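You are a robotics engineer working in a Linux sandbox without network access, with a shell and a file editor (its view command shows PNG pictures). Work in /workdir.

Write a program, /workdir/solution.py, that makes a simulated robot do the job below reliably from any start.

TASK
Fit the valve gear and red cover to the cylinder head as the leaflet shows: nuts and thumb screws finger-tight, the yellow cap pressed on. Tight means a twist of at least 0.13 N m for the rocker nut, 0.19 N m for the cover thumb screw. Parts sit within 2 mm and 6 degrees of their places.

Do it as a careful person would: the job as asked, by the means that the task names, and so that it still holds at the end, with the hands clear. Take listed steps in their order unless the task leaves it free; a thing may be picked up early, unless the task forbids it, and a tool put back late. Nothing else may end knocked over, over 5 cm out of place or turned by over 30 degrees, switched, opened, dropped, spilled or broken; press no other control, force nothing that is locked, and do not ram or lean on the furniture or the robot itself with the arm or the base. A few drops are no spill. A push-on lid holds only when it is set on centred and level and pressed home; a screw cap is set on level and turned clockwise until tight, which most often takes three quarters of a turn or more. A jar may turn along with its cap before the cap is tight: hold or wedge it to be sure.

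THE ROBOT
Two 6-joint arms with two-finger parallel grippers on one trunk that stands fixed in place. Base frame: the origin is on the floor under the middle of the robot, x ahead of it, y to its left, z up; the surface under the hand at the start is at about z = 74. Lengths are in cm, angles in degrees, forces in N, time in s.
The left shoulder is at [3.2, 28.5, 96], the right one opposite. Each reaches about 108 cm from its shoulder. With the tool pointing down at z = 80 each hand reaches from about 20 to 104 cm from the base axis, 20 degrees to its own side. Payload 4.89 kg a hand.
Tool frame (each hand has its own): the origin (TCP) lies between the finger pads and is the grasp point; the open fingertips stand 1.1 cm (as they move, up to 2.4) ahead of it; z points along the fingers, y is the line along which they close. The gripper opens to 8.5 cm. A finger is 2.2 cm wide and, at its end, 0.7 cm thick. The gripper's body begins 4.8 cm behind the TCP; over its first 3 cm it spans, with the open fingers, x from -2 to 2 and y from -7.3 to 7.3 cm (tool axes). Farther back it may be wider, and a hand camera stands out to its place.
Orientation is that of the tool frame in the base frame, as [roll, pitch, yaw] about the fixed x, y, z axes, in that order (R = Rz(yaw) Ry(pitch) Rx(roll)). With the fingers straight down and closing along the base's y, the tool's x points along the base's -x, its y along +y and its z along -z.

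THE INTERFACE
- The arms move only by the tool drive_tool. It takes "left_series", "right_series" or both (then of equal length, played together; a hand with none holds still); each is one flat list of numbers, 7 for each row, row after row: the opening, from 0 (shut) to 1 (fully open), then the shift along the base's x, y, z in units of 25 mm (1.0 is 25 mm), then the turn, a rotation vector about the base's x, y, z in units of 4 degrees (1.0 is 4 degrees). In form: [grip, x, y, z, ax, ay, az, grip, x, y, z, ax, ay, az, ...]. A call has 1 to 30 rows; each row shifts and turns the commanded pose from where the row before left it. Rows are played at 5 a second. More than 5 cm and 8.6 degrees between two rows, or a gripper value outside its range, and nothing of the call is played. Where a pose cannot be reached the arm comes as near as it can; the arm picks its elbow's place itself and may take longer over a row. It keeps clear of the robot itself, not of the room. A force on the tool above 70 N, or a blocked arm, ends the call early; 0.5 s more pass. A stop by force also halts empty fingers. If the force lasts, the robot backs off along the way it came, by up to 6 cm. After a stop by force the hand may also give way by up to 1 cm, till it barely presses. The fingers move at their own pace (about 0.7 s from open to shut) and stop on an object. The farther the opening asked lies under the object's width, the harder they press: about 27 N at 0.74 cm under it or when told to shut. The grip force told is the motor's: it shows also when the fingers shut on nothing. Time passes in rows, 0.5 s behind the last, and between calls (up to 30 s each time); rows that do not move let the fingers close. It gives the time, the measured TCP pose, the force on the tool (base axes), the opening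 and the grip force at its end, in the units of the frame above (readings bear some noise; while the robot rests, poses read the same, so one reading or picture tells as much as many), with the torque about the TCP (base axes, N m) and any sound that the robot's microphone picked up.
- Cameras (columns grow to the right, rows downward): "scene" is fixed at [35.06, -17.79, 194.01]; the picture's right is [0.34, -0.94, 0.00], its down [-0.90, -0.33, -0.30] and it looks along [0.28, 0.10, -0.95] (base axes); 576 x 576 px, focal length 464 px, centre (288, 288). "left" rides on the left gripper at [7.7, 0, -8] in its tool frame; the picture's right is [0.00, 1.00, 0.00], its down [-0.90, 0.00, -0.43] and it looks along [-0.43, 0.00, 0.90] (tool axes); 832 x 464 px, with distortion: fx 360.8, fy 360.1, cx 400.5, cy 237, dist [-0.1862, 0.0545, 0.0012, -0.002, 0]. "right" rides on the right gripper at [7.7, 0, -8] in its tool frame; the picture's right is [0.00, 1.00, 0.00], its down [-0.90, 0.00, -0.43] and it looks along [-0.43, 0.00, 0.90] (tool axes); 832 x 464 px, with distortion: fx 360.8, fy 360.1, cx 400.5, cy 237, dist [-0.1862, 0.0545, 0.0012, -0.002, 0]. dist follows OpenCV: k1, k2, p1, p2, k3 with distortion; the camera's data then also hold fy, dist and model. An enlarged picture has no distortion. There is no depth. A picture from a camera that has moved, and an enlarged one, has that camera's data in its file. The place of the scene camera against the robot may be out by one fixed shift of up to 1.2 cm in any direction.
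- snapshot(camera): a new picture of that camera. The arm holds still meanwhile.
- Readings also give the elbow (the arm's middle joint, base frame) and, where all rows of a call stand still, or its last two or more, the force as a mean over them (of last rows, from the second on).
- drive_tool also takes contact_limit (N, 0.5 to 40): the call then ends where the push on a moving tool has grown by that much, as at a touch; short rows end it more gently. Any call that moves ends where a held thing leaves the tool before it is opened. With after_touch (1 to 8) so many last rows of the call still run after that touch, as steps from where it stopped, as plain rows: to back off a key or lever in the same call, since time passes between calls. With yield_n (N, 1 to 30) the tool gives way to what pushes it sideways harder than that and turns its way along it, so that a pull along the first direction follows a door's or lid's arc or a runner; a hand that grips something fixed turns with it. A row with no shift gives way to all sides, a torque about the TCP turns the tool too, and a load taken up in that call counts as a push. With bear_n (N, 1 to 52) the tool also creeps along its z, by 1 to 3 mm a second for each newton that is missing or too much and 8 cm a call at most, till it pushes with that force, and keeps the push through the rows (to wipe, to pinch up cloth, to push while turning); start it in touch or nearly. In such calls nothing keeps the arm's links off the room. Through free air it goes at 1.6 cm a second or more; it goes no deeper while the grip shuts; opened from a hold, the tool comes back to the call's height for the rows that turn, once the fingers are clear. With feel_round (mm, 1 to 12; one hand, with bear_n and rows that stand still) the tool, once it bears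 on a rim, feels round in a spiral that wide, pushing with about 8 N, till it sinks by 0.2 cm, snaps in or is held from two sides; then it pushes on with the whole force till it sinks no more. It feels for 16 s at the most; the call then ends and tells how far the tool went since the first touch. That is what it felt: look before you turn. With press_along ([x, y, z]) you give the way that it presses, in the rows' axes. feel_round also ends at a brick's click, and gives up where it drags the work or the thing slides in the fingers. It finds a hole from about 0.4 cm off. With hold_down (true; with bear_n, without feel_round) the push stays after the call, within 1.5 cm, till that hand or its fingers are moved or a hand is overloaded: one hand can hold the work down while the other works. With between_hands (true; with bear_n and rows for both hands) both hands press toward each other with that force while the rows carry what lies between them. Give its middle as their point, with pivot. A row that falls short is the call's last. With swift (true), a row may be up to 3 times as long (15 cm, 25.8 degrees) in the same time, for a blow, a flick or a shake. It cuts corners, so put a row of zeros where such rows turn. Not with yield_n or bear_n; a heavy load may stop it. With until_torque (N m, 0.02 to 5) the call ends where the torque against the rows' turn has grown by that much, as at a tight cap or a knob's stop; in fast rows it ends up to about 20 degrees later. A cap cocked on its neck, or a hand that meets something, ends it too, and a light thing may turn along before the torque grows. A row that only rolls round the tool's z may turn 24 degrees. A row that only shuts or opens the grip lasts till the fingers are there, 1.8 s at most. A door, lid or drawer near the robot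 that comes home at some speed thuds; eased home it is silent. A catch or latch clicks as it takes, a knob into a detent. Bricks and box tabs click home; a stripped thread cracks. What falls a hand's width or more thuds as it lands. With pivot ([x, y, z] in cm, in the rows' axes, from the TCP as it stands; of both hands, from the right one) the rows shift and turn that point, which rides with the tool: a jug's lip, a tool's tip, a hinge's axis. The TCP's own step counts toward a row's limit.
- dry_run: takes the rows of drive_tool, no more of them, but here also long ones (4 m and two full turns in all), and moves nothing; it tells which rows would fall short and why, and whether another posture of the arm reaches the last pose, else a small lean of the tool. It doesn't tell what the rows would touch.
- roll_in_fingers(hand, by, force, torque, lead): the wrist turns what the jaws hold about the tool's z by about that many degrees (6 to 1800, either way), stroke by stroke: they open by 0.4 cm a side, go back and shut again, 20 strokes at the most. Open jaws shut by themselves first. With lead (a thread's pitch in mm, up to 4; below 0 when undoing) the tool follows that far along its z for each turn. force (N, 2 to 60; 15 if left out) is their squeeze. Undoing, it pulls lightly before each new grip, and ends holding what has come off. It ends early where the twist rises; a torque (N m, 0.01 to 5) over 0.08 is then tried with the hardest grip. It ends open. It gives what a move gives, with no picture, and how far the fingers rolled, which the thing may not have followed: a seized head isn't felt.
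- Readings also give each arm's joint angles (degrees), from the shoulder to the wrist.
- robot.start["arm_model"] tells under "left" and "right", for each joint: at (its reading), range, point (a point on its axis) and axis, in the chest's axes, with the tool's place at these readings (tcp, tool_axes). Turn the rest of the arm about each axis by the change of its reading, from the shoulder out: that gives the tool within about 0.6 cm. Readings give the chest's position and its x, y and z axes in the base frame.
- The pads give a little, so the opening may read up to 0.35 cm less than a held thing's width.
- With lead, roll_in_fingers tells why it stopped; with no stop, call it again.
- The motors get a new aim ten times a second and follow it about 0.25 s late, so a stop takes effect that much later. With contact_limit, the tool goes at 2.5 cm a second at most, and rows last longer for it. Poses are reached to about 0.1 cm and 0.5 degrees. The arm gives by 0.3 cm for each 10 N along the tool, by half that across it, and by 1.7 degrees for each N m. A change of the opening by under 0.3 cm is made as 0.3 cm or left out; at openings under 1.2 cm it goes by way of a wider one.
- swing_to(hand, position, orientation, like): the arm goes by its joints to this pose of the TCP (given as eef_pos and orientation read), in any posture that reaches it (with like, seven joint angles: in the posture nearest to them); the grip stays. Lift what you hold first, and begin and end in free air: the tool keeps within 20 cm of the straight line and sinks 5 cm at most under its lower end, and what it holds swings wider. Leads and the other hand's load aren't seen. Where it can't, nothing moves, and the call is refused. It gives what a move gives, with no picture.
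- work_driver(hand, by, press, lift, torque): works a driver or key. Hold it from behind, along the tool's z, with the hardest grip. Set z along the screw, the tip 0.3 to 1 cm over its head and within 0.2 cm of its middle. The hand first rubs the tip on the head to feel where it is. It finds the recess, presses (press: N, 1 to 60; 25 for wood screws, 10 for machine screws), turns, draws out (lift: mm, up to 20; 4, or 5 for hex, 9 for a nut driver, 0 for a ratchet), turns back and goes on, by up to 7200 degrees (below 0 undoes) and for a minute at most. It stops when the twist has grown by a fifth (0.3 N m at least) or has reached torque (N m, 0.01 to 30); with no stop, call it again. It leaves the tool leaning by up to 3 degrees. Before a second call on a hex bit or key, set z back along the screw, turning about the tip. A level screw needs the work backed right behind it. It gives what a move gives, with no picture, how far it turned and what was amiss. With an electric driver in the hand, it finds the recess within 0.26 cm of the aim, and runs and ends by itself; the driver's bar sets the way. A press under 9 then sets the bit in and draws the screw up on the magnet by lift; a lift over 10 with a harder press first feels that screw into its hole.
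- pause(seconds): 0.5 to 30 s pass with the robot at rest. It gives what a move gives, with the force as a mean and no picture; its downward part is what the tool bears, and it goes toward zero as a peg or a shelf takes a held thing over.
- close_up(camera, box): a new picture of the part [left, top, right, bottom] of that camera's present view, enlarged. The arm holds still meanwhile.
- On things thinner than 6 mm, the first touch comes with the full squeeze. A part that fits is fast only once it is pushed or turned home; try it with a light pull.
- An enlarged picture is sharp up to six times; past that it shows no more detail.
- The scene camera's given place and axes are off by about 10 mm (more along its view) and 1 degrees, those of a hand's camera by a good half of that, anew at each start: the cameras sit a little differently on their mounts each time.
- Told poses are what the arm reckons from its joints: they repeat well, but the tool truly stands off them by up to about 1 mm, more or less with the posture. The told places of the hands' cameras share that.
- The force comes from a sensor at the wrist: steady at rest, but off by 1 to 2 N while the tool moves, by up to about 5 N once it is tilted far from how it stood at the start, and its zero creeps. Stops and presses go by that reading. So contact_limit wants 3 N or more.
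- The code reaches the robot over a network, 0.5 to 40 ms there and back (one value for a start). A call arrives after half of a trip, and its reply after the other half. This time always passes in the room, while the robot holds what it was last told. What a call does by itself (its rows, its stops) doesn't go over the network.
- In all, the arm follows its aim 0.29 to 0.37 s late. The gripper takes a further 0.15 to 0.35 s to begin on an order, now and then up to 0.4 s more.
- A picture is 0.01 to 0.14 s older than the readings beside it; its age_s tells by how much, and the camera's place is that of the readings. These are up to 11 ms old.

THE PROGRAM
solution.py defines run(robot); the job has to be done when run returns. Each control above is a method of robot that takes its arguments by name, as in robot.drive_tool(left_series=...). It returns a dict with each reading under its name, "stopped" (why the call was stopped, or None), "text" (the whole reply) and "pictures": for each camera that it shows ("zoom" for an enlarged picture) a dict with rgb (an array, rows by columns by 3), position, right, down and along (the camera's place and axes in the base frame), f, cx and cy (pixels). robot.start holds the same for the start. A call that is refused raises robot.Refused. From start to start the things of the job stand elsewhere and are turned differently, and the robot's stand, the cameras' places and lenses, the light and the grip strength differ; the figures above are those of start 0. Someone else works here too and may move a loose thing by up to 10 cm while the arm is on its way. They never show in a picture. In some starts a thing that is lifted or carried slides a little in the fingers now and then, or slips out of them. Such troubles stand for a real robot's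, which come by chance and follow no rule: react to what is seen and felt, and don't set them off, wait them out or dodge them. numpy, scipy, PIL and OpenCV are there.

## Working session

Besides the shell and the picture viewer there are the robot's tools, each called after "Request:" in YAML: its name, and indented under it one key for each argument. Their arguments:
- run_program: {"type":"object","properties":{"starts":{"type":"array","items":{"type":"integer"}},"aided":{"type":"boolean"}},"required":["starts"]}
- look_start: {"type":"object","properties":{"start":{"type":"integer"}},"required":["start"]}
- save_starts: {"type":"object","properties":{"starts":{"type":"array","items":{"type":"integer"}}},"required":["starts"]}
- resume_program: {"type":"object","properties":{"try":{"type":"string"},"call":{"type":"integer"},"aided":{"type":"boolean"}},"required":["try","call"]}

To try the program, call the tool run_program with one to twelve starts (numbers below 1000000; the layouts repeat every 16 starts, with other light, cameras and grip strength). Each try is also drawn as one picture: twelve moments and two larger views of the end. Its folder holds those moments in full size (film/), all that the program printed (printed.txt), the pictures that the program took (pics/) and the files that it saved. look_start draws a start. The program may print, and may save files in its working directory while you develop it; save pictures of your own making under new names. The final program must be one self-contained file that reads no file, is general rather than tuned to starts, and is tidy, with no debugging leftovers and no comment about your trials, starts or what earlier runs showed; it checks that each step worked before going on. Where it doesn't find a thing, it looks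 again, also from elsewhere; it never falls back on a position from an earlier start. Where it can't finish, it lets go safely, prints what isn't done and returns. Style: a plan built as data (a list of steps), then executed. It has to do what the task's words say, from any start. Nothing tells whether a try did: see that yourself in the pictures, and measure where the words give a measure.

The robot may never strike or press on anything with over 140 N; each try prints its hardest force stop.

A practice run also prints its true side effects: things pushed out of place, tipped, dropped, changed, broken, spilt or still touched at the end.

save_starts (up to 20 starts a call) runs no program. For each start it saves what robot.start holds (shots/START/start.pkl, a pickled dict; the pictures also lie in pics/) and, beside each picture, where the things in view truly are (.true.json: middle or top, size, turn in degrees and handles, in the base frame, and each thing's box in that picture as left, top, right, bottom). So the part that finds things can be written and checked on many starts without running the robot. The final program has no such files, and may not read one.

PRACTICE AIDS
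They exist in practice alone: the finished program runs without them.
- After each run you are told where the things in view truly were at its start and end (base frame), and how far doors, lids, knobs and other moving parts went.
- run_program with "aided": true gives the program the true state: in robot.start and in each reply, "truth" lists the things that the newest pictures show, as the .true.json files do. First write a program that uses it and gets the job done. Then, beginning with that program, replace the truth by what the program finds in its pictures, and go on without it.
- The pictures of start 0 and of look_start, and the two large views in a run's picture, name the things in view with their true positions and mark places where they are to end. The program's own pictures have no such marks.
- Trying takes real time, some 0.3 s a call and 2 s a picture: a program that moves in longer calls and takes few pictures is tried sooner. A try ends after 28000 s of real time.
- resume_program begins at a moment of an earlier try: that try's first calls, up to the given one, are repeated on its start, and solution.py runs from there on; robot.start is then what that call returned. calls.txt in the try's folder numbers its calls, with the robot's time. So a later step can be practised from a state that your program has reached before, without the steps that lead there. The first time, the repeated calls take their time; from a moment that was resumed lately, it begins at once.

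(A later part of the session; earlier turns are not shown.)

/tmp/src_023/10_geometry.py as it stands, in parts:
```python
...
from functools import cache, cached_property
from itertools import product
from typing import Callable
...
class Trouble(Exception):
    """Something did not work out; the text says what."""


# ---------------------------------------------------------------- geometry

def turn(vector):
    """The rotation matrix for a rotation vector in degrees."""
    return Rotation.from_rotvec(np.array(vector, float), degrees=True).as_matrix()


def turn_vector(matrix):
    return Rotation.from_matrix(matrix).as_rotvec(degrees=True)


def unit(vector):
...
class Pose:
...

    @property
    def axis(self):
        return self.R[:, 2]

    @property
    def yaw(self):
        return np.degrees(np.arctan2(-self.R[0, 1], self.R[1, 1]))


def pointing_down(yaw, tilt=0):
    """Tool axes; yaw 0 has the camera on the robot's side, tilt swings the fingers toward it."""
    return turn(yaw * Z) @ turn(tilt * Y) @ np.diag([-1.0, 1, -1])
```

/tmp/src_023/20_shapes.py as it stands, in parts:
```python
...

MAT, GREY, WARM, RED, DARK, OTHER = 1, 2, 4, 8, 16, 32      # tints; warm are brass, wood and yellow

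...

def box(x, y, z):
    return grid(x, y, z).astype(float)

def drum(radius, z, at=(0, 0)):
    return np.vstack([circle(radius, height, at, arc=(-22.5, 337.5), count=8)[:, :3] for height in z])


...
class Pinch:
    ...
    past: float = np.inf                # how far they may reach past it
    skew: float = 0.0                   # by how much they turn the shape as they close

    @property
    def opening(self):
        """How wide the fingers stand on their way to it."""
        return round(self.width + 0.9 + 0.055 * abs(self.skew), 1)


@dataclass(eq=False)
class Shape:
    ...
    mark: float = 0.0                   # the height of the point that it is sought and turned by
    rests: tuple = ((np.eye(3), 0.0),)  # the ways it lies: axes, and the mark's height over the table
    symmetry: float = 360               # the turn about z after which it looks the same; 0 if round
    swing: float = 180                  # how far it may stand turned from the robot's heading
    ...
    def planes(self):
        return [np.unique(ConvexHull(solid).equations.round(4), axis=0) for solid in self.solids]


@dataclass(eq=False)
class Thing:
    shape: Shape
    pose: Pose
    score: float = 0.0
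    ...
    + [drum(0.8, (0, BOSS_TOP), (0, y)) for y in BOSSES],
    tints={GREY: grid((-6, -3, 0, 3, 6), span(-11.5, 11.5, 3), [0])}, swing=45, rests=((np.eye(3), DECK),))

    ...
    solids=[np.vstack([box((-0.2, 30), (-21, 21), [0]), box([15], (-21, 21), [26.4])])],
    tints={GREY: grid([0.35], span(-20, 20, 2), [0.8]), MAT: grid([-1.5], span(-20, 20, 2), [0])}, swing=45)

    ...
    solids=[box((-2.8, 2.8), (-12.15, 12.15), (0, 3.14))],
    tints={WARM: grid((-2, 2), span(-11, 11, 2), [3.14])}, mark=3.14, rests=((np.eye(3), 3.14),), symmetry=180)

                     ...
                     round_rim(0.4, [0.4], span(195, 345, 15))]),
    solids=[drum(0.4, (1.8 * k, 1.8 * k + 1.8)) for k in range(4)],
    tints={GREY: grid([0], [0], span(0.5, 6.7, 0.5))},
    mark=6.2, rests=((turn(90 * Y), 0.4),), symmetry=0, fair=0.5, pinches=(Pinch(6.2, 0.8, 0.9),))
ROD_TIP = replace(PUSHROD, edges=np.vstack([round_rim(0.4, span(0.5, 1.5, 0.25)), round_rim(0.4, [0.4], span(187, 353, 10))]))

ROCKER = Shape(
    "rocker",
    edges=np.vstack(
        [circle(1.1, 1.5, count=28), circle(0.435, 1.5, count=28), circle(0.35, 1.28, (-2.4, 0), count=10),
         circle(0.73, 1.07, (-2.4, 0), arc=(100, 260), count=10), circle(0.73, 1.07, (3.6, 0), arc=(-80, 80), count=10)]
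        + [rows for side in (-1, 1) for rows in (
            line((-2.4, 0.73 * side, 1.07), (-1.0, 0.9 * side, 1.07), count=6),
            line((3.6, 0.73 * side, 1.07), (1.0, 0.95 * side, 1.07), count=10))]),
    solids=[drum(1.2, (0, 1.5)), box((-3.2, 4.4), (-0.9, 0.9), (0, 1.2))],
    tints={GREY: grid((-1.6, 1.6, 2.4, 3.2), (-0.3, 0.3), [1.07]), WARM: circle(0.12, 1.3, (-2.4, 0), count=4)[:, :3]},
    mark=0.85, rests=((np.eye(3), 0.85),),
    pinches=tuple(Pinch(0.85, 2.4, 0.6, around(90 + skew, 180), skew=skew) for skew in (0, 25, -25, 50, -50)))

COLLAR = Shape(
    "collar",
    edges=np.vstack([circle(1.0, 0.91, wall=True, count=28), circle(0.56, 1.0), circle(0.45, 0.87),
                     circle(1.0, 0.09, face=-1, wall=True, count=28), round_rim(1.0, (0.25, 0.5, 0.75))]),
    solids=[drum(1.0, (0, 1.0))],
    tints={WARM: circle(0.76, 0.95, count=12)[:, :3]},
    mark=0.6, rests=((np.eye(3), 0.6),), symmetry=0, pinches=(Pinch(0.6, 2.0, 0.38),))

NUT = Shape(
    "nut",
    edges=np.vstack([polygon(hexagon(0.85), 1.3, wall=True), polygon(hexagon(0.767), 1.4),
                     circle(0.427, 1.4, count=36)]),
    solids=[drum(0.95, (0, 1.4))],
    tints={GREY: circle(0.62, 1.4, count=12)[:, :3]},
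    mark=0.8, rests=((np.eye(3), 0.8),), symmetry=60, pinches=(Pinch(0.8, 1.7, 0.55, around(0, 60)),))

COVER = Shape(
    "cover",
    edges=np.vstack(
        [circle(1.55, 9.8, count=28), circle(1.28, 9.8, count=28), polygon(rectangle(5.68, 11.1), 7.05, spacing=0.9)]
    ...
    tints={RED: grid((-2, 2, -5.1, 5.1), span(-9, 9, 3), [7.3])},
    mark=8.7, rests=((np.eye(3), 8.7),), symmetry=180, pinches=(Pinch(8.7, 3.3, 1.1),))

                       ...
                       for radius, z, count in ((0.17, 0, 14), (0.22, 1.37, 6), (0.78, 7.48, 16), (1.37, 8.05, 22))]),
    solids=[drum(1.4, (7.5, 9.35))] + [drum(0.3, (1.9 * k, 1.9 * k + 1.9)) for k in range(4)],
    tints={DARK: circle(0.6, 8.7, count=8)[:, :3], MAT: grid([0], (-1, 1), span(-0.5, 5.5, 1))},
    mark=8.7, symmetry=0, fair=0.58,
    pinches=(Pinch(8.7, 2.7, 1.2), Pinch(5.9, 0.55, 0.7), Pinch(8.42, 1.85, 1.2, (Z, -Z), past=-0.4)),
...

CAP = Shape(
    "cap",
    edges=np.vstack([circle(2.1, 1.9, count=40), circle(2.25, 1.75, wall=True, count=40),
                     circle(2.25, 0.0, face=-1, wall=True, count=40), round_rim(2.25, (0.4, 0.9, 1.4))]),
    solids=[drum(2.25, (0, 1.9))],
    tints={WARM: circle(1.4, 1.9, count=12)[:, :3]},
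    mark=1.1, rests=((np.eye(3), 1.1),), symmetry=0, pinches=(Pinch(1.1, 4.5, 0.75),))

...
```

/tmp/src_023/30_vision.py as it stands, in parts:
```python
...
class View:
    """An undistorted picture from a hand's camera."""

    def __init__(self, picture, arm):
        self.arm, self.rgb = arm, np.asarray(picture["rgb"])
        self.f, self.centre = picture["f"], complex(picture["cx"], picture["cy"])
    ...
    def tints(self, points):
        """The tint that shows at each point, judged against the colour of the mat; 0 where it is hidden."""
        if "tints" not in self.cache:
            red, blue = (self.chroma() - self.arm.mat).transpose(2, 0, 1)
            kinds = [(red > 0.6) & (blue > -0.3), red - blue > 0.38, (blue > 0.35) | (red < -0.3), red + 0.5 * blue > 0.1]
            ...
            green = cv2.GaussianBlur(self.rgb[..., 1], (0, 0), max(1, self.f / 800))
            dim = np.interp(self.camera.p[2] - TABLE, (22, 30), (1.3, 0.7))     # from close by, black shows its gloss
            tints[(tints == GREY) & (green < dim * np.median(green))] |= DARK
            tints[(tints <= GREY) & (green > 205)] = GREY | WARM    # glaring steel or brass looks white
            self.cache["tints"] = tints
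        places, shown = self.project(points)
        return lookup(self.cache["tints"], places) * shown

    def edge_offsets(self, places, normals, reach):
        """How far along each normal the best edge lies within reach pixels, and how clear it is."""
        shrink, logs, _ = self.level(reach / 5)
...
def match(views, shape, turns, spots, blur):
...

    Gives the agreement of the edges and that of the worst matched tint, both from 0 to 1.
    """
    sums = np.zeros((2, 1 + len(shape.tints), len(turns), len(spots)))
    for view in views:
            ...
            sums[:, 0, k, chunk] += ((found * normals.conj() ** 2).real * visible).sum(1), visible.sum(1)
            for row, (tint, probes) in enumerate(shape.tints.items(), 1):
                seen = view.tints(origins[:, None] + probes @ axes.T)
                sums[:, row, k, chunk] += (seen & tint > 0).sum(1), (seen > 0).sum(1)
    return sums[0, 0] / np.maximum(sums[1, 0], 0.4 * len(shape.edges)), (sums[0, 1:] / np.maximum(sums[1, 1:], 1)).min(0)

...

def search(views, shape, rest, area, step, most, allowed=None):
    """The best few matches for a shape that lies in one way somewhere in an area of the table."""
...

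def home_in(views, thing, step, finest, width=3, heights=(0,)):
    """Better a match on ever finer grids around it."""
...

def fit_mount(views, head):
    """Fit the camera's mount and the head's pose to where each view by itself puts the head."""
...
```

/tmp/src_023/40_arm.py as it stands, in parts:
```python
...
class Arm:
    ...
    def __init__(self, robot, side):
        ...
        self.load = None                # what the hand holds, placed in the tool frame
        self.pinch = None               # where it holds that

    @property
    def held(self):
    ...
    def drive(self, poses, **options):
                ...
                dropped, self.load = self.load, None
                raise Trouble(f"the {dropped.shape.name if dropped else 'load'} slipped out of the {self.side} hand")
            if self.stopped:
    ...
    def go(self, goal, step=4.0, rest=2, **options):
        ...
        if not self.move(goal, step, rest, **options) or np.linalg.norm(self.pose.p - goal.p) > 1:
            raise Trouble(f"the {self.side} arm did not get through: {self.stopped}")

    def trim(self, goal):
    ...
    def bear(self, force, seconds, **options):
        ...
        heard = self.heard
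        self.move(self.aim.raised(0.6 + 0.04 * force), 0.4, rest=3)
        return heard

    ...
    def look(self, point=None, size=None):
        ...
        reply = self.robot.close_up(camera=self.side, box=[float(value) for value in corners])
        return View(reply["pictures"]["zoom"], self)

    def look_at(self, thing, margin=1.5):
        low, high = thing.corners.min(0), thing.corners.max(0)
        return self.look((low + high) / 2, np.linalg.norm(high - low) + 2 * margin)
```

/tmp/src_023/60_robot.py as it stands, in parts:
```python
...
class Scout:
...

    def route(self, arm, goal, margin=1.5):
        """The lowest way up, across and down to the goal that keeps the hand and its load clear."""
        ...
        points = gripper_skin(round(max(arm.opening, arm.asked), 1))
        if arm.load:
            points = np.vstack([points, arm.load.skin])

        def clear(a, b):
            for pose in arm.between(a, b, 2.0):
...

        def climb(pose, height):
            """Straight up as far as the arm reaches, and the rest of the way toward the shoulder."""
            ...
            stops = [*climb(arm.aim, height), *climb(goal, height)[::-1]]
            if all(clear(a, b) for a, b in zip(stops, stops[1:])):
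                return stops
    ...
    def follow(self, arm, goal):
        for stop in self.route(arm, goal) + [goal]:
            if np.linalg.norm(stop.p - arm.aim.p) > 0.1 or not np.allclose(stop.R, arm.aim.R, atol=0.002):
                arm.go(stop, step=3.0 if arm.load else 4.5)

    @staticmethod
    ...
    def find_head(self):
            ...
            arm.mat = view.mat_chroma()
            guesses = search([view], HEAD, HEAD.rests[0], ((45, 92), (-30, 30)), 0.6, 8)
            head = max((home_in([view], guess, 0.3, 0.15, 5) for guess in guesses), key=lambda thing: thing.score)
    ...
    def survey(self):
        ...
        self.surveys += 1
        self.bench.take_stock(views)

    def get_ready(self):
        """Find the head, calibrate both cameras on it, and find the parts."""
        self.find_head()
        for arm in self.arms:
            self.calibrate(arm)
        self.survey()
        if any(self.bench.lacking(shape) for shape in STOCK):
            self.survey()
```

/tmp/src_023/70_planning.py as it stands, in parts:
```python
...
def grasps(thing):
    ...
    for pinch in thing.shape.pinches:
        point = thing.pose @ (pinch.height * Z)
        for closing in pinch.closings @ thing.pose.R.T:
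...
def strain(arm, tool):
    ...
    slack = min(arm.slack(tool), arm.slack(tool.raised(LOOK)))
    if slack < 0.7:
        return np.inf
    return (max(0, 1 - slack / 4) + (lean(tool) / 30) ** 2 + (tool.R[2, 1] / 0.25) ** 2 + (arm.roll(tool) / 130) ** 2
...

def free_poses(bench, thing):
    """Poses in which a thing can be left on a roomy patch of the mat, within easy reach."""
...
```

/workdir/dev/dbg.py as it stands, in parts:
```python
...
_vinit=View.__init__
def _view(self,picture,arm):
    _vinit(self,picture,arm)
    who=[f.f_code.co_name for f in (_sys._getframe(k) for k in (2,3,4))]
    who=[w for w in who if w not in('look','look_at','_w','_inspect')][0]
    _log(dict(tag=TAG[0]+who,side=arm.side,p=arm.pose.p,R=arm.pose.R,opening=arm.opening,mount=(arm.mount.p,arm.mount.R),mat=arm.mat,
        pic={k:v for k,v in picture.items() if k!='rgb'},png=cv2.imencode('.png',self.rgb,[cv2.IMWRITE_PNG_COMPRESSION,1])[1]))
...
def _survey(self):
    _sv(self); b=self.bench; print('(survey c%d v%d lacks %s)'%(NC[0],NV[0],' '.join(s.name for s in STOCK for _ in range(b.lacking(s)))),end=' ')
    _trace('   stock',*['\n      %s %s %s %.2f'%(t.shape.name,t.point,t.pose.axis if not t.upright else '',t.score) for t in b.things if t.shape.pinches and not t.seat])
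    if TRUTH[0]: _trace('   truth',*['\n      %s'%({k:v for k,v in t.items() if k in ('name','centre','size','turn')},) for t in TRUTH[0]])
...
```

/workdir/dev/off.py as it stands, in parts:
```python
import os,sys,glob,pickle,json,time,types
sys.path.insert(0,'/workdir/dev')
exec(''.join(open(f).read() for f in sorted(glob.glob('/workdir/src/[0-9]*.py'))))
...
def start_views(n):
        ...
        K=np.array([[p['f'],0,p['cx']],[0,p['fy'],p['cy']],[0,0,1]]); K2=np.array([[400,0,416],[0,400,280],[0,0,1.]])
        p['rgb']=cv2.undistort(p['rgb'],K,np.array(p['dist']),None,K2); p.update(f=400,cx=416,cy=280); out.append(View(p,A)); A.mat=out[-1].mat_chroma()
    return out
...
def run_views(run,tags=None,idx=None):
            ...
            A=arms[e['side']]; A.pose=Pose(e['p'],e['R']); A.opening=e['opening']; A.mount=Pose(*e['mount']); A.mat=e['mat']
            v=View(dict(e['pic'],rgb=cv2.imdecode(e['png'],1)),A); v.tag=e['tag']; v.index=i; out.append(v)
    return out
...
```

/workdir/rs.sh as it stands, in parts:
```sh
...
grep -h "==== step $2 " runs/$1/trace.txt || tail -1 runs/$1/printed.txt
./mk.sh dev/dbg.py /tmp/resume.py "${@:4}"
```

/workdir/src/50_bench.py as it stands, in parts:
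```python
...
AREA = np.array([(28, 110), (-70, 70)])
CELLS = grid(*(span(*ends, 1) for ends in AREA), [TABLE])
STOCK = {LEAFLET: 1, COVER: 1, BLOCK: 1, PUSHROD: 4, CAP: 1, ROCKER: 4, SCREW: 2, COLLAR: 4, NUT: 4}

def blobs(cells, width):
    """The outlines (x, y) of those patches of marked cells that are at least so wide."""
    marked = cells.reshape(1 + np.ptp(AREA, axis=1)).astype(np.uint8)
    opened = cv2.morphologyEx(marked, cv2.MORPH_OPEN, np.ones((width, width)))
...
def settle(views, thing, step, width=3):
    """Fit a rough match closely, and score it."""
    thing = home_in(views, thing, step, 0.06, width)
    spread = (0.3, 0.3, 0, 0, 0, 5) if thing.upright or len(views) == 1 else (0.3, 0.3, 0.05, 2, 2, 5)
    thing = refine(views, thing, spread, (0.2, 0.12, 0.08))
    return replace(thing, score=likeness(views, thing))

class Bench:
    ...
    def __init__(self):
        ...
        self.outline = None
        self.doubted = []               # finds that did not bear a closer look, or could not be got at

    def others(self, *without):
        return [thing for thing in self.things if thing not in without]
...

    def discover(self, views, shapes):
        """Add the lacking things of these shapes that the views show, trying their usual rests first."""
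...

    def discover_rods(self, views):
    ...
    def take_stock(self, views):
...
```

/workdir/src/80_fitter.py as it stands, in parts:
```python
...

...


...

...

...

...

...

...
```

```bash
cd /workdir/dev; cat > /tmp/e.py <<'E'
import sys; sys.path.insert(0,'/workdir/dev')
from ed import edit
edit('src/10_geometry.py',("from itertools import product","from itertools import product, takewhile"))
edit('src/20_shapes.py',
('''def box(x, y, z):''','''def hexagon_ribs(flat, heights):
    """The upright edges between the flats of a hexagon."""
    return np.array([[*corner, z, *Z, *turn(60 * k * Z) @ X, *turn(60 * (k + 1) * Z) @ X, 0, 0]
                     for k, corner in enumerate(hexagon(flat)) for z in heights])


def rocker_outline(z, face):
    return np.vstack(
        [circle(0.73, z, (x, 0), face, True, (bearing - 80, bearing + 80), 10) for x, bearing in ((3.6, 0), (-2.4, 180))]
        + [line(*[(x, y * side, z) for x, y in ends[::side]], face, True, count) for side in (-1, 1)
           for ends, count in ((((3.6, 0.73), (1.0, 0.95)), 10), (((-1.0, 0.9), (-2.4, 0.73)), 6))])


def box(x, y, z):'''),
('''def drum(radius, z, at=(0, 0)):
    return np.vstack([circle(radius, height, at, arc=(-22.5, 337.5), count=8)[:, :3] for height in z])
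''','''def drum(radius, z, at=(0, 0), sides=8):
    return np.array([(*at, height) + radius * outward for height in z for outward in around(0, 360 // sides)])
'''),
('''    skew: float = 0.0                   # by how much they turn the shape as they close

''','''    skew: float = 0.0                   # by how much they turn the shape as they close
    offset: float = 0.0                 # along the shape's x axis

    @property
    def point(self):
        return self.height * Z + self.offset * X

'''),
('''    rests: tuple = ((np.eye(3), 0.0),)  # the ways it lies: axes, and the mark's height over the table
''','''    rests: tuple = (0,)                 # the tilts of its z axis with which it lies, the usual one first
    leans: tuple = ()                   # those with which it may lie propped up
    pivots: tuple = (Y,)                # the axes about which it tips over
'''),
('''        return [np.unique(ConvexHull(solid).equations.round(4), axis=0) for solid in self.solids]
''','''        return [np.unique(ConvexHull(solid).equations.round(4), axis=0) for solid in self.solids]

    def lying(self, tilt):
        """The ways in which it lies on the table with this tilt, but for its place and its yaw."""
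        pivots = self.pivots if tilt % 180 else self.pivots[:1]
        return [Thing(self, Pose(R=turn(tilt * pivot))).grounded() for pivot in pivots]
'''),
('''    @property
    def upright(self):
        return self.pose.axis[2] > 0.99

    def moved(self, pose):
        return replace(self, pose=pose)
''','''    @property
    def middle(self):
        return (self.corners.min(0) + self.corners.max(0)) / 2

    @property
    def tilt(self):
        return angle_between(self.pose.axis, Z)

    @property
    def rest(self):
        """The nearest tilt with which it could lie by itself."""
        return min(self.shape.rests, key=lambda rest: abs(rest - self.tilt))

    @property
    def propped(self):
        return abs(self.tilt - self.rest) > 6 or self.corners[:, 2].min() > TABLE + 0.4

    def moved(self, pose):
        return replace(self, pose=pose)

    def grounded(self):
        return self.moved(self.pose.raised(TABLE - self.corners[:, 2].min()))

    def toppled(self):
        """The thing as it lies once it has dropped into its nearest rest."""
        tipping = turn((self.rest - self.tilt) * unit(np.cross(Z, self.pose.axis) + 1e-12))
        return self.moved(self.pose.turned(tipping, self.point)).grounded()
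'''),
(", swing=45, rests=((np.eye(3), DECK),))",", swing=45)"),
("mark=3.14, rests=((np.eye(3), 3.14),), symmetry=180)","mark=3.14, symmetry=180)"),
("    mark=6.2, rests=((turn(90 * Y), 0.4),), symmetry=0,","    mark=6.2, rests=(90,), leans=range(80, 20, -10), symmetry=0,"),
("drum(0.4, (1.8 * k, 1.8 * k + 1.8))","drum(0.4, (1.8 * k, 1.8 * k + 1.8))"),
(('ROCKER = Shape(','COVER = Shape('),'''ROCKER = Shape(
    "rocker",
    edges=np.vstack(
        [circle(1.1, 1.5, wall=True, count=28), circle(0.435, 1.5, count=28), circle(0.35, 1.28, (-2.4, 0), count=10),
         rocker_outline(1.07, 1), rocker_outline(0.25, -1), circle(0.435, 0.25, face=-1),
         circle(0.6, 0, (-2.4, 0), face=-1, count=14), circle(0.48, 0, (-2.4, 0), face=-1, count=14)]),
    solids=[drum(1.15, (0.2, 1.5), sides=12), box((-3.15, 4.35), (-0.8, 0.8), (0, 1.2))],
    tints={GREY: grid((-1.6, 1.6, 2.4, 3.2), (-0.3, 0.3), [1.07]), WARM: circle(0.12, 1.3, (-2.4, 0), count=4)[:, :3]},
    mark=0.85, rests=(0, 90, 180), pivots=(X, -X),
    pinches=(*(Pinch(0.85, 2.4, 0.6, around(90 + skew, 180), skew=skew) for skew in (0, 25, -25, 50, -50)),
             Pinch(0.7, 7.5, 0.5, (X, -X), offset=0.6), Pinch(0.85, 1.3, 0.6, (Z, -Z))))

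COLLAR = Shape(
    "collar",
    edges=np.vstack([round_rim(1.0, (0.25, 0.5, 0.75))] + [rows for face in (1, -1) for rows in (
        circle(1.0, 0.5 + 0.41 * face, face=face, wall=True, count=28),
        circle(0.56, 0.5 + 0.5 * face, face=face), circle(0.45, 0.5 + 0.37 * face, face=face))]),
    solids=[drum(1.0, (0, 1.0), sides=12)],
    tints={WARM: circle(0.76, 0.95, count=12)[:, :3]},
    mark=0.6, rests=(0, 90), symmetry=0, pinches=(Pinch(0.6, 2.0, 0.38), Pinch(0.5, 1.0, 0.6, (Z, -Z))))

NUT = Shape(
    "nut",
    edges=np.vstack([hexagon_ribs(0.85, span(0.2, 1.2, 0.25))] + [rows for face in (1, -1) for rows in (
        polygon(hexagon(0.85), 0.7 + 0.6 * face, face, wall=True), polygon(hexagon(0.767), 0.7 + 0.7 * face, face),
        circle(0.427, 0.7 + 0.7 * face, face=face, count=36))]),
    solids=[np.array([[*corner, z] for corner in hexagon(0.85) for z in (0, 1.4)])],
    tints={GREY | RED: circle(0.62, 1.4, count=12)[:, :3]},         # it mirrors the cover
    mark=0.8, rests=(0, 90), symmetry=60,
    pinches=(Pinch(0.8, 1.7, 0.55, around(0, 60)), Pinch(0.7, 1.9, 0.55, around(30, 60)), Pinch(0.7, 1.4, 0.55, (Z, -Z))))

'''),
("    mark=8.7, rests=((np.eye(3), 8.7),), symmetry=180,","    mark=8.7, symmetry=180,"),
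("    solids=[drum(1.4, (7.5, 9.35))] + [drum(0.3, (1.9 * k, 1.9 * k + 1.9)) for k in range(4)],",
 "    solids=[np.vstack([drum(1.38, (8.05, 9.35), sides=12), drum(0.8, [7.5], sides=12)])]\n    + [drum(0.25, (1.9 * k, 1.9 * k + 1.9)) for k in range(4)],"),
(("    mark=8.7, symmetry=0, fair=0.58,","CAP = Shape("),'''    mark=8.7, rests=(81.9,), leans=(93, 104, *range(70, 10, -9)), symmetry=0, fair=0.58,
    pinches=(Pinch(8.7, 2.7, 1.2), Pinch(5.9, 0.55, 0.7), Pinch(8.42, 1.85, 1.2, (Z, -Z), past=-0.4)))

'''),
("round_rim(2.25, (0.4, 0.9, 1.4))]),\n    solids=[drum(2.25, (0, 1.9))],","round_rim(2.25, (0.4, 0.9, 1.4))]),\n    solids=[drum(2.25, (0, 1.9), sides=12)],"),
("    mark=1.1, rests=((np.eye(3), 1.1),), symmetry=0,","    mark=1.1, rests=(0, 90, 180), symmetry=0,"))

edit('src/30_vision.py',
('''    """An undistorted picture from a hand's camera."""

    def __init__(self, picture, arm):
        self.arm, self.rgb = arm, np.asarray(picture["rgb"])''','''    """An undistorted picture from a hand's camera; a close one is judged by its edges alone."""

    def __init__(self, picture, arm, close):
        self.arm, self.close, self.rgb = arm, close, np.asarray(picture["rgb"])'''),
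('''        if "tints" not in self.cache:
''','''        places, shown = self.project(points)
        if self.close:
            return ANY * shown
        if "tints" not in self.cache:
'''),
('''            dim = np.interp(self.camera.p[2] - TABLE, (22, 30), (1.3, 0.7))     # from close by, black shows its gloss
            tints[(tints == GREY) & (green < dim * np.median(green))] |= DARK
''','''            tints[(tints == GREY) & (green < 0.7 * np.median(green))] |= DARK
'''),
('''        places, shown = self.project(points)
        return lookup(self.cache["tints"], places) * shown''','''        return lookup(self.cache["tints"], places) * shown'''),
('''    Gives the agreement of the edges and that of the worst matched tint, both from 0 to 1.
''','''    Gives the agreement of the edges and that of the worst matched tint, both from 0 to 1.
    The tints are known only for the shape's usual rest.
'''),
('''            for row, (tint, probes) in enumerate(shape.tints.items(), 1):
''','''            usual = abs(angle_between(axes[:, 2], Z) - shape.rests[0]) < 5
            for row, (tint, probes) in enumerate(shape.tints.items() if usual else (), 1):
'''),
("(sums[0, 1:] / np.maximum(sums[1, 1:], 1)).min(0)","((sums[0, 1:] + 0.1) / (sums[1, 1:] + 0.1)).min(0)"),
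(("def search(views","def home_in("),'''def search(views, shape, tilt, area, step, most, allowed=None):
    """The best few matches for a shape that lies with this tilt somewhere in an area of the table."""
    samples, (xs, ys) = shape.lying(tilt), (span(*ends, step) for ends in area)
    spots = grid(xs, ys, [samples[0].point[2]])
    shares = np.nan_to_num(tint_share(views, next(iter(shape.tints)), spots)).reshape(len(xs), len(ys))
    spots = spots[gaussian_filter(shares, 1.8).ravel() > 0.27]
    if allowed:
        spots = spots[allowed(spots)]
    limit = min(shape.swing, 180 if tilt % 180 else shape.symmetry / 2)
    turns = [turn(yaw * Z) @ sample.pose.R for sample in samples for yaw in span(-limit, limit, yaw_step(shape, step))]
    return best_poses(views, shape, turns, spots, step, most) if len(spots) else []


'''),
('''def fit_mount(''','''def loosen(views, thing):
    """Better a match with its height and its tilt left free."""
    ways = grid((0, -1, 1), (0, -1, 1), (0, -1, 1) if thing.shape.symmetry else [0])
    for step in (0.3, 0.3, 0.3, 0.15, 0.15, 0.15):
        turns = [thing.pose.R @ turn(yaw_step(thing.shape, step) * way) for way in ways]
        thing = best_poses(views, thing.shape, turns, thing.point + step * grid(*[range(-2, 3)] * 3), step, 1)[0]
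    return refine(views, thing, (0.3, 0.3, 0.3, 4, 4, 4), (0.2, 0.12, 0.08))


def fit_mount('''))
edit('src/20_shapes.py',("OTHER = 1, 2, 4, 8, 16, 32      # tints","OTHER, ANY = 1, 2, 4, 8, 16, 32, 63      # tints"))

edit('src/40_arm.py',
('''        self.pinch = None               # where it holds that
''','''        self.pinch = None               # where it holds that
        self.balked = []                # poses that it would not take, to keep clear of the robot itself
'''),
('''> 1:
            raise Trouble(f"the {self.side} arm did not get through: {self.stopped}")''','''> 1:
            self.balked += [] if self.stopped else [goal]
            raise Trouble(f"the {self.side} arm did not get through ({self.stopped or 'out of reach'})")'''),
('''        self.move(self.aim.raised(0.6 + 0.04 * force), 0.4, rest=3)
''','''        if not self.stopped:
            self.move(self.aim.raised(0.6 + 0.04 * force), 0.4, rest=3)
'''),
('''["zoom"], self)''','''["zoom"], self, close=point is not None)'''),
('''        low, high = thing.corners.min(0), thing.corners.max(0)
        return self.look((low + high) / 2, np.linalg.norm(high - low) + 2 * margin)''',
'''        return self.look(thing.middle, np.linalg.norm(np.ptp(thing.corners, axis=0)) + 2 * margin)'''))

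edit('src/50_bench.py',
('''CELLS = grid(''','''NEAR = np.array([(28, 104), (-62, 62)])        # where parts are sought
CELLS = grid('''),
('''

def blobs(''','''PARTS = (CAP, ROCKER, SCREW, COLLAR, NUT, PUSHROD)


def blobs('''),
('''    """Fit a rough match closely, and score it."""
    thing = home_in(views, thing, step, 0.06, width)
    spread = (0.3, 0.3, 0, 0, 0, 5) if thing.upright or len(views) == 1 else (0.3, 0.3, 0.05, 2, 2, 5)
    thing = refine(views, thing, spread, (0.2, 0.12, 0.08))
''','''    """Fit the place and the yaw of a rough match closely, and score it."""
    thing = refine(views, home_in(views, thing, step, 0.06, width), (0.3, 0.3, 0, 0, 0, 5), (0.2, 0.12, 0.08))
'''),
('''could not be got at
''','''could not be got at
        self.lost_at = None             # where a part last slipped out of a hand
'''),
('''    @property
    def work(self):''','''    def burdened(self, thing):
        """Whether another part leans on this thing or lies across it."""
        return any(other.propped and (not thing.propped or other.point[2] > thing.point[2])
                   and Obstacles([thing]).gaps(other.skin).min() < 0.4
                   for shape in PARTS for other in self.loose(shape) if other is not thing and other.tilt > 1)

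    @property
    def work(self):'''),
(("    def discover(self, views, shapes):","    def discover_rods("),'''    def guesses(self, views, shape, tilts, area=NEAR):
        """Where the views may show lacking things of a shape, lying with one of these tilts."""
        step, obstacles = np.clip(shape.radius / 18, 0.25, 0.9), self.obstacles()
        return [settle(views, guess, step / 2) for tilt in tilts if self.lacking(shape) for guess in search(
            views, shape, tilt, area, step, 2 * self.lacking(shape) + 3,
            lambda spots: (self.inside(spots) > 0) & (obstacles.gaps(spots) > 0))]

    def discover(self, views, shapes, least):
        """Add the lacking things of these shapes that lie in their usual way and score at least so well."""
        bare = [view.without(self.things) for view in views]
        for guess in sorted((guess for shape in shapes for guess in self.guesses(bare, shape, shape.rests[:1])),
                            key=lambda thing: -thing.score):
            if guess.score - self.doubt(guess) > least and self.lacking(guess.shape) and likeness(bare, guess) > 0.6:
                self.things.append(guess)
                bare = [view.without([guess]) for view in bare]

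    def doubt(self, thing):
        """How much to doubt a find: it has failed before, or it doubles another."""
        failures = sum(old.shape is thing.shape and np.linalg.norm(old.point - thing.point) < 2 for old in self.doubted)
        double = any(np.linalg.norm(old.point - thing.point) < 0.85 * pinch.width
                     for old in self.loose(thing.shape) for pinch in thing.shape.pinches[:1])
        return 0.25 * failures + double

    def suspects(self, views):
        """What might be the lacking parts, tumbled or propped up, the likeliest first."""
        def merit(thing):
            afloat = thing.propped and self.obstacles().gaps(thing.skin).min() > 0.8
            far = 0 if self.lost_at is None else min(0.25, 0.01 * np.linalg.norm((thing.point - self.lost_at)[:2]))
            return thing.score - self.doubt(thing) - 0.4 * afloat - far

        bare = [view.without(self.things) for view in views]
        return sorted((guess for shape in PARTS for guess in self.guesses(bare, shape, (*shape.rests, *shape.leans))
                       if guess.score > 0.35), key=merit, reverse=True)

    def recognise(self, views, suspect):
        """Add the part that close views of a suspect show, however it lies."""
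        bare, shape = [view.without(self.things, 0.1) for view in views], suspect.shape
        guesses = self.guesses(bare, shape, (*shape.rests, *shape.leans), suspect.point[:2, None] + (-2.5, 2.5))
        fits = [loosen(bare, guess) for guess in sorted(guesses, key=lambda thing: -thing.score)[:5]]
        fits = [fit if fit.propped else settle(bare, fit.toppled(), 0) for fit in fits if fit.corners[:, 2].min() > TABLE - 0.4]
        best = max(fits, key=lambda fit: likeness(bare, fit), default=None)
        if best and likeness(bare, best) > 0.7:
            self.things.append(best)
        else:
            self.doubted.append(suspect)

'''),
('''            self.discover(views, [shape])
''','''            self.discover(views, [shape], 0.62)
'''),
('''        self.discover(views, [CAP, ROCKER, SCREW, COLLAR, NUT, PUSHROD])
        self.add_clutter(views, 1, 2, 3)
''','''        self.discover(views, PARTS, 0.85)
'''))

edit('src/60_robot.py',
(("    def route(self, arm, goal","        def climb("),'''    def clearance(self, arm, margin=1.5):
        """A test of whether the hand and its load stand clear in a pose."""
        obstacles, points = self.bench.obstacles(), gripper_skin(round(max(arm.opening, arm.asked), 1))
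        if arm.load:
            points = np.vstack([points, arm.load.skin])

        def clear(pose):
            body = arm.body(pose, points)
            return arm.slack(pose) >= 0 and body[:, 2].min() > TABLE + margin and obstacles.gaps(body).min() > margin
        return clear

    def low_way(self, arm, goal):
        """The first part of the way to a high goal: it rises only where it must, so a load cannot fall far."""
        clear, poses = self.clearance(arm), [arm.aim]
        ahead = 3 * unit((goal.p - arm.aim.p) * (1, 1, 0) + 1e-9)
        while poses[-1].p[2] < goal.p[2] - 2 and arm.slack(poses[-1].raised(2)) >= 0:
            level = arm.between(poses[-1], goal.raised(poses[-1].p[2] - goal.p[2]), 2.0)
            poses += takewhile(lambda pose: clear(pose) and clear(pose.shifted(ahead)), level)
            poses.append(poses[-1].raised(2 * (arm.slack(poses[-1].raised(2)) >= 0)))
        return poses[1:]

    def route(self, arm, goal):
        """The lowest way up, across and down to the goal that keeps the hand and its load clear."""
        clear = self.clearance(arm)

'''),
("            if all(clear(a, b) for a, b in zip(stops, stops[1:])):","            if all(clear(pose) for a, b in zip(stops, stops[1:]) for pose in arm.between(a, b, 2.0)):"),
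('''        for stop in self.route(arm, goal) + [goal]:
            if np.linalg.norm(stop.p - arm.aim.p) > 0.1 or not np.allclose(stop.R, arm.aim.R, atol=0.002):
                arm.go(stop, step=3.0 if arm.load else 4.5)
''','''        if arm.load and not arm.drive(self.low_way(arm, goal)):
            raise Trouble(f"the {arm.side} arm did not get through ({arm.stopped})")
        for stop in self.route(arm, goal) + [goal]:
            if stop.p[2] < min(arm.aim.p[2] - 1, 92):
                arm.go(stop, step=1.0, contact_limit=10)
            elif np.linalg.norm(stop.p - arm.aim.p) > 0.15 or not np.allclose(stop.R, arm.aim.R, atol=0.002):
                arm.go(stop, step=3.0 if arm.load else 4.5)
'''),
("search([view], HEAD, HEAD.rests[0],","search([view], HEAD, 0,"),
('''        self.bench.take_stock(views)
''','''        self.bench.take_stock(views)
        examined = []
        for suspect in self.bench.suspects(views):
            fresh = all(np.linalg.norm(suspect.point - old.point) > 2.5 for old in examined if old.shape is suspect.shape)
            if fresh and len(examined) < 5 and self.bench.lacking(suspect.shape):
                self.examine(suspect)
                examined.append(suspect)
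        self.bench.add_clutter(views, 1, 2, 3)

    def examine(self, suspect):
        """Look at what may be a part from all sides."""
        arm, views = max(self.arms, key=lambda arm: arm.sign * suspect.point[1]), []
        for yaw in (110, 20, -70, -160):
            if pose := self.lookout(arm, suspect.middle, yaw * arm.sign, 10, 32):
                self.travel(arm, pose)
                views.append(arm.look_at(suspect, 4))
        if views:
            self.bench.recognise(views, suspect)
'''),
('''        self.survey()
        if any(self.bench.lacking(shape) for shape in STOCK):
            self.survey()
''','''        while self.surveys < 3 and any(self.bench.lacking(shape) for shape in STOCK):
            self.survey()
'''))

edit('src/70_planning.py',
("        point = thing.pose @ (pinch.height * Z)","        point = thing.pose @ pinch.point"),
('''    if slack < 0.7:
''','''    if slack < 0.7 or any(np.linalg.norm(pose.p - tool.p) < 12 and np.linalg.norm(turn_vector(pose.R @ tool.R.T)) < 25
                          for pose in arm.balked):
'''),
(("def free_poses(bench, thing):",None),'''def release_tilts(thing):
    """The tilts with which a thing may be let go, the best first; it drops the last bit into a rest."""
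    rests = thing.shape.rests[:thing.shape.rests.index(thing.rest) + 1]
    return [rest + short * np.sign(thing.tilt - rest)
            for rest in rests for short in (0, 22) if short <= abs(thing.tilt - rest)]


def free_poses(bench, thing, tilt):
    """Poses with this tilt in which a thing can be left on a roomy patch of the mat, within easy reach."""
    spots, obstacles = grid(span(40, 70, 2), span(-44, 44, 2), [TABLE]), bench.obstacles(thing)
    room = np.minimum(obstacles.gaps(spots, 16), bench.inside(spots))
    merit = np.minimum(room, 8 + 0.5 * thing.shape.radius) - 0.02 * np.linalg.norm(spots - thing.point, axis=1)
    poses = []
    for _ in range(3):
        spot = spots[merit.argmax()]
        merit[np.linalg.norm(spots - spot, axis=1) < 8] = -np.inf
        for sample, yaw in product(thing.shape.lying(tilt), range(0, 360, 30)):
            left = sample.moved(sample.pose.turned(turn(yaw * Z), sample.middle).shifted((spot - sample.middle) * (1, 1, 0)))
            if min(obstacles.gaps(left.skin).min(), bench.inside(left.corners).min()) > 1:
                poses.append(left.pose)
    return poses


'''))

edit('src/80_fitter.py',
(("    slender, angles = shape in","    slides = "),'''    slender, step = shape in (ROD_TIP, SCREW), yaw_step(shape, 0.1)
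    angles = step * np.arange(-12, 13)[abs(step * np.arange(-12, 13)) < 28]
    turns = [turn(twist * along + swing * closing) @ held.pose.R
             for twist in (angles if shape in (ROCKER, COVER, SCREW) else [0]) for swing in angles]
'''),
('''    spots, long_axis = held.point + slides[:, None] * across, 2 if slender else 1
    sweeps = shape.radius * np.linalg.norm([(axes - held.pose.R)[:, long_axis] for axes in turns], axis=1)
''','''    spots, spokes = held.point + slides[:, None] * across, np.vstack(shape.solids) - shape.mark * Z
    sweeps = np.array([np.linalg.norm(spokes @ (axes - held.pose.R).T, axis=1).max() for axes in turns])
'''),
(("    def sight(self, arm, thing, reach, views):","    def sight_rod("),'''    def sight(self, arm, thing, reach):
        """Look at a loose thing once more, and better its pose."""
        if thing.shape is PUSHROD and thing.tilt < 1:
            return self.sight_rod(arm, thing)
        seen = settle([arm.look_at(thing, reach + 0.7).without(self.bench.others(thing), 0.1)], thing, reach / 5, 5)
        if seen.score < 0.5:
            self.bench.doubted.append(thing)
            raise Trouble(f"a {thing.shape.name} is not where it was")
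        shift, thing.pose = np.abs(seen.corners - thing.corners).max(), seen.pose
        if shift > 0.8:
            raise Moved(f"a {thing.shape.name} lies a little elsewhere")

'''),
("        arm, thing, pinch, views = way.arm, way.thing, way.pinch, []","        arm, thing, pinch = way.arm, way.thing, way.pinch"),
("thing, 1.2, views)","thing, 1.2)"),("thing, 0.5, views)","thing, 0.5)"),("thing, 0.3, views)","thing, 0.3)"),
('''load @ (pinch.height * Z))
        arm.load = thing.moved(load.shifted(-(load @ (pinch.height * Z)) * Y))''','''load @ pinch.point)
        arm.load = thing.moved(load.shifted(-(load @ pinch.point) * Y))'''),
(("    def set_aside(self, arm, poses):","    def way_to_fit("),'''    def set_aside(self, arm, poses):
        """Put the load down on the mat in one of these poses; tells whether there was a way to."""
        goal = best_placing(arm, arm.load.pose, arm.pinch, hovering(arm.load.shape, poses), 75, self.bench.obstacles())[1]
        if goal:
            self.begun = None
            self.travel(arm, (goal @ arm.load.pose.inverse()).raised(2.5))
            sight_load(arm)
            arm.feel_down(arm.pose.p[2] - 4)
            thing = self.let_go(arm)
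            thing.pose = thing.toppled().pose
        return bool(goal)

'''),
('''        others = self.bench.others(thing)
        if step.shape in (SCREW, CAP):''','''        if pose is thing.pose and self.bench.burdened(thing):
            return None
        others = self.bench.others(thing)
        if step.shape in (SCREW, CAP):'''),
(("    def make_way(self, step, things):","    # ---- putting in place"),'''    def make_way(self, step, things):
        """Move or right one of the things so that it can be taken for the step, or else a part that lies beside them."""
        gaps = {other: Obstacles(things).gaps(other.skin, 8).min() for other in self.bench.others(*things)
                if other.shape in PARTS and not other.seat and (other.shape is not PUSHROD or other.tilt > 1)}
        for thing in things + sorted((other for other in gaps if gaps[other] < 6), key=gaps.get):
            for tilt in [] if self.bench.burdened(thing) else release_tilts(thing):
                poses = [pose for pose in free_poses(self.bench, thing, tilt)
                         if thing in gaps or tilt != thing.shape.rests[0] or self.way_to_fit(step, thing, pose)]
                if way := best_way(self.arms, thing, hovering(thing.shape, poses), 70, self.bench.obstacles(thing), fitting=False):
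                    self.take(way)
                    if not self.set_aside(way.arm, poses):
                        raise Moved(f"the {thing.shape.name} is not held as it should be")
                    return True
        return False

'''),
('''            tool = goal @ arm.load.pose.inverse()
            arm.trim(''','''            tool = goal @ arm.load.pose.inverse()
            if step.shape not in (PUSHROD, SCREW) and lean(tool) > 5:
                raise Moved(f"the {step.shape.name} has swung in the fingers")
            arm.trim('''),
('''                arm.bear(8, 1, feel_round=3)
                arm.feel_down(height - 0.7)
            if abs(arm.pose.p[2] - height) < 0.3:''','''                self.snapped = "snap" in arm.bear(8, 1, feel_round=3)
                arm.feel_down(height - 0.7)
            if self.snapped or abs(arm.pose.p[2] - height) < 0.3:'''),
('''            if arm.load:
                slant = Pose(R=turn(-25 * Y * (arm.load.shape is PUSHROD)))     # held endwise, it cannot be laid flat
                self.set_aside(arm, [pose @ slant for pose in free_poses(self.bench, arm.held)])
''','''            if arm.load and not any(self.set_aside(arm, free_poses(self.bench, arm.held, tilt)) for tilt in release_tilts(arm.held)):
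                raise Trouble(f"there is no room to put the {arm.load.shape.name} down")
'''),
("        for _ in range(10):\n            try:","        for _ in range(14):\n            try:"),
('''                trouble = error
''','''                trouble = error
                self.bench.lost_at = getattr(error, "place", self.bench.lost_at)
'''))
edit('src/40_arm.py',('''raise Trouble(f"the {dropped.shape.name if dropped else 'load'} slipped out of the {self.side} hand")''',
'''raise Slipped(f"the {dropped.shape.name if dropped else 'load'} slipped out of the {self.side} hand", self.pose.p)'''))
edit('src/10_geometry.py',('''    """Something did not work out; the text says what."""
''','''    """Something did not work out; the text says what."""


class Moved(Trouble):
    """A thing is not quite where it should be, but it is known where it is."""


class Slipped(Trouble):
    """A load has left the fingers at some place."""

    def __init__(self, text, place):
        super().__init__(text)
        self.place = place
'''))
edit('src/80_fitter.py',('''class Moved(Trouble):
    """A thing is not quite where it should be, but it is known where it is."""


''',''),('''                self.bench.lost_at = getattr(error, "place", self.bench.lost_at)
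''','''                if isinstance(error, Slipped):
                    self.bench.lost_at = error.place
'''))
edit('dev/off.py',("out.append(View(p,A))","out.append(View(p,A,False))"),("rgb=cv2.imdecode(e['png'],1)),A)","rgb=cv2.imdecode(e['png'],1)),A,e.get('close',not e['tag'].endswith(('survey','find_head'))))"))
edit('dev/dbg.py',("def _view(self,picture,arm):\n    _vinit(self,picture,arm)","def _view(self,picture,arm,close):\n    _vinit(self,picture,arm,close)"),
("side=arm.side,p=arm.pose.p","close=close,side=arm.side,p=arm.pose.p"),("t.pose.axis if not t.upright else ''","t.pose.axis if t.tilt>1 else ''"))
E
python /tmp/e.py && cd .. && ./mk.sh dev/dbg.py; cat dev/o7.py dev/o9.py
```

```text
ok
from o5 import *
for run in RUNS:
    n=int(run.split('start')[1])
    if sys.argv[1:] and str(n) not in sys.argv[1:]: continue
    V,head=load(run); B=Bench(); B.things=[head]; print(n,end=' '); t0=time.time(); B.take_stock(V); things=B.things; print('\n  ',*[sh.name[-4:]+':'+','.join(str(round(100*t.score)) for t in things if t.shape is sh) for sh in STOCK],round(time.time()-t0),end='s ')
    err=[(round(min(np.linalg.norm((u.pose@(.6*X if u.shape is ROCKER else 0*X))[:2]-t['centre'][:2]) for u in things),2),t['name'],t['centre']) for t in truth(n) if t['name']!='pushrod']
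    print('err',max(err) if max(err)[0]>.25 else max(err)[0],flush=True)
    pickle.dump(([(t.shape.name,t.pose.p,t.pose.R,t.shape.solids) for t in things],B.outline),open(f'/workdir/view/things{n}.pkl','wb'))
from o6 import *
SH={s.name:s for s in (HEAD,LEAFLET,BLOCK,PUSHROD,ROCKER,COLLAR,NUT,COVER,SCREW,CAP)}
def things(n): return [Thing(SH.get(a) or Shape(a,None,so,{}),Pose(p,R)) for a,p,R,so in pickle.load(open(f'/workdir/view/things{n}.pkl','rb'))[0]]
def rn(n): return [r for r in RUNS if r.endswith(f'start{n}')][0]
if __name__=='__main__':
    ims=[]
    for r in RUNS:
        n=int(r.split('start')[1]); im=ortho(load(r)[0],1.)
        px=lambda P:np.c_[(YS[-1]-P[:,1])/CELL,(XS[-1]-P[:,0])/CELL].round().astype(np.int32)
        for t in things(n):
            col=(0,0,255) if t.shape is SCREW else (255,0,255) if t.shape.name=='clutter' else (255,255,0)
            if t.shape not in (HEAD,COVER,BLOCK):
                for so in t.shape.solids[:1 if t.shape is LEAFLET else 9]: cv2.polylines(im,[cv2.convexHull(px(t.pose@so))],True,col,1)
        eq=pickle.load(open(f'/workdir/view/things{n}.pkl','rb'))[1]; d=(CELLS@eq[:,:2].T+eq[:,2]).max(1).reshape(len(XS),len(YS))[::-1,::-1]; im[abs(d)<.15]=(0,255,0)
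        ims.append(cv2.putText(im,str(n),(5,20),0,.7,(0,255,255),2))
    sheet(ims,'/workdir/view/a.png',3)
```

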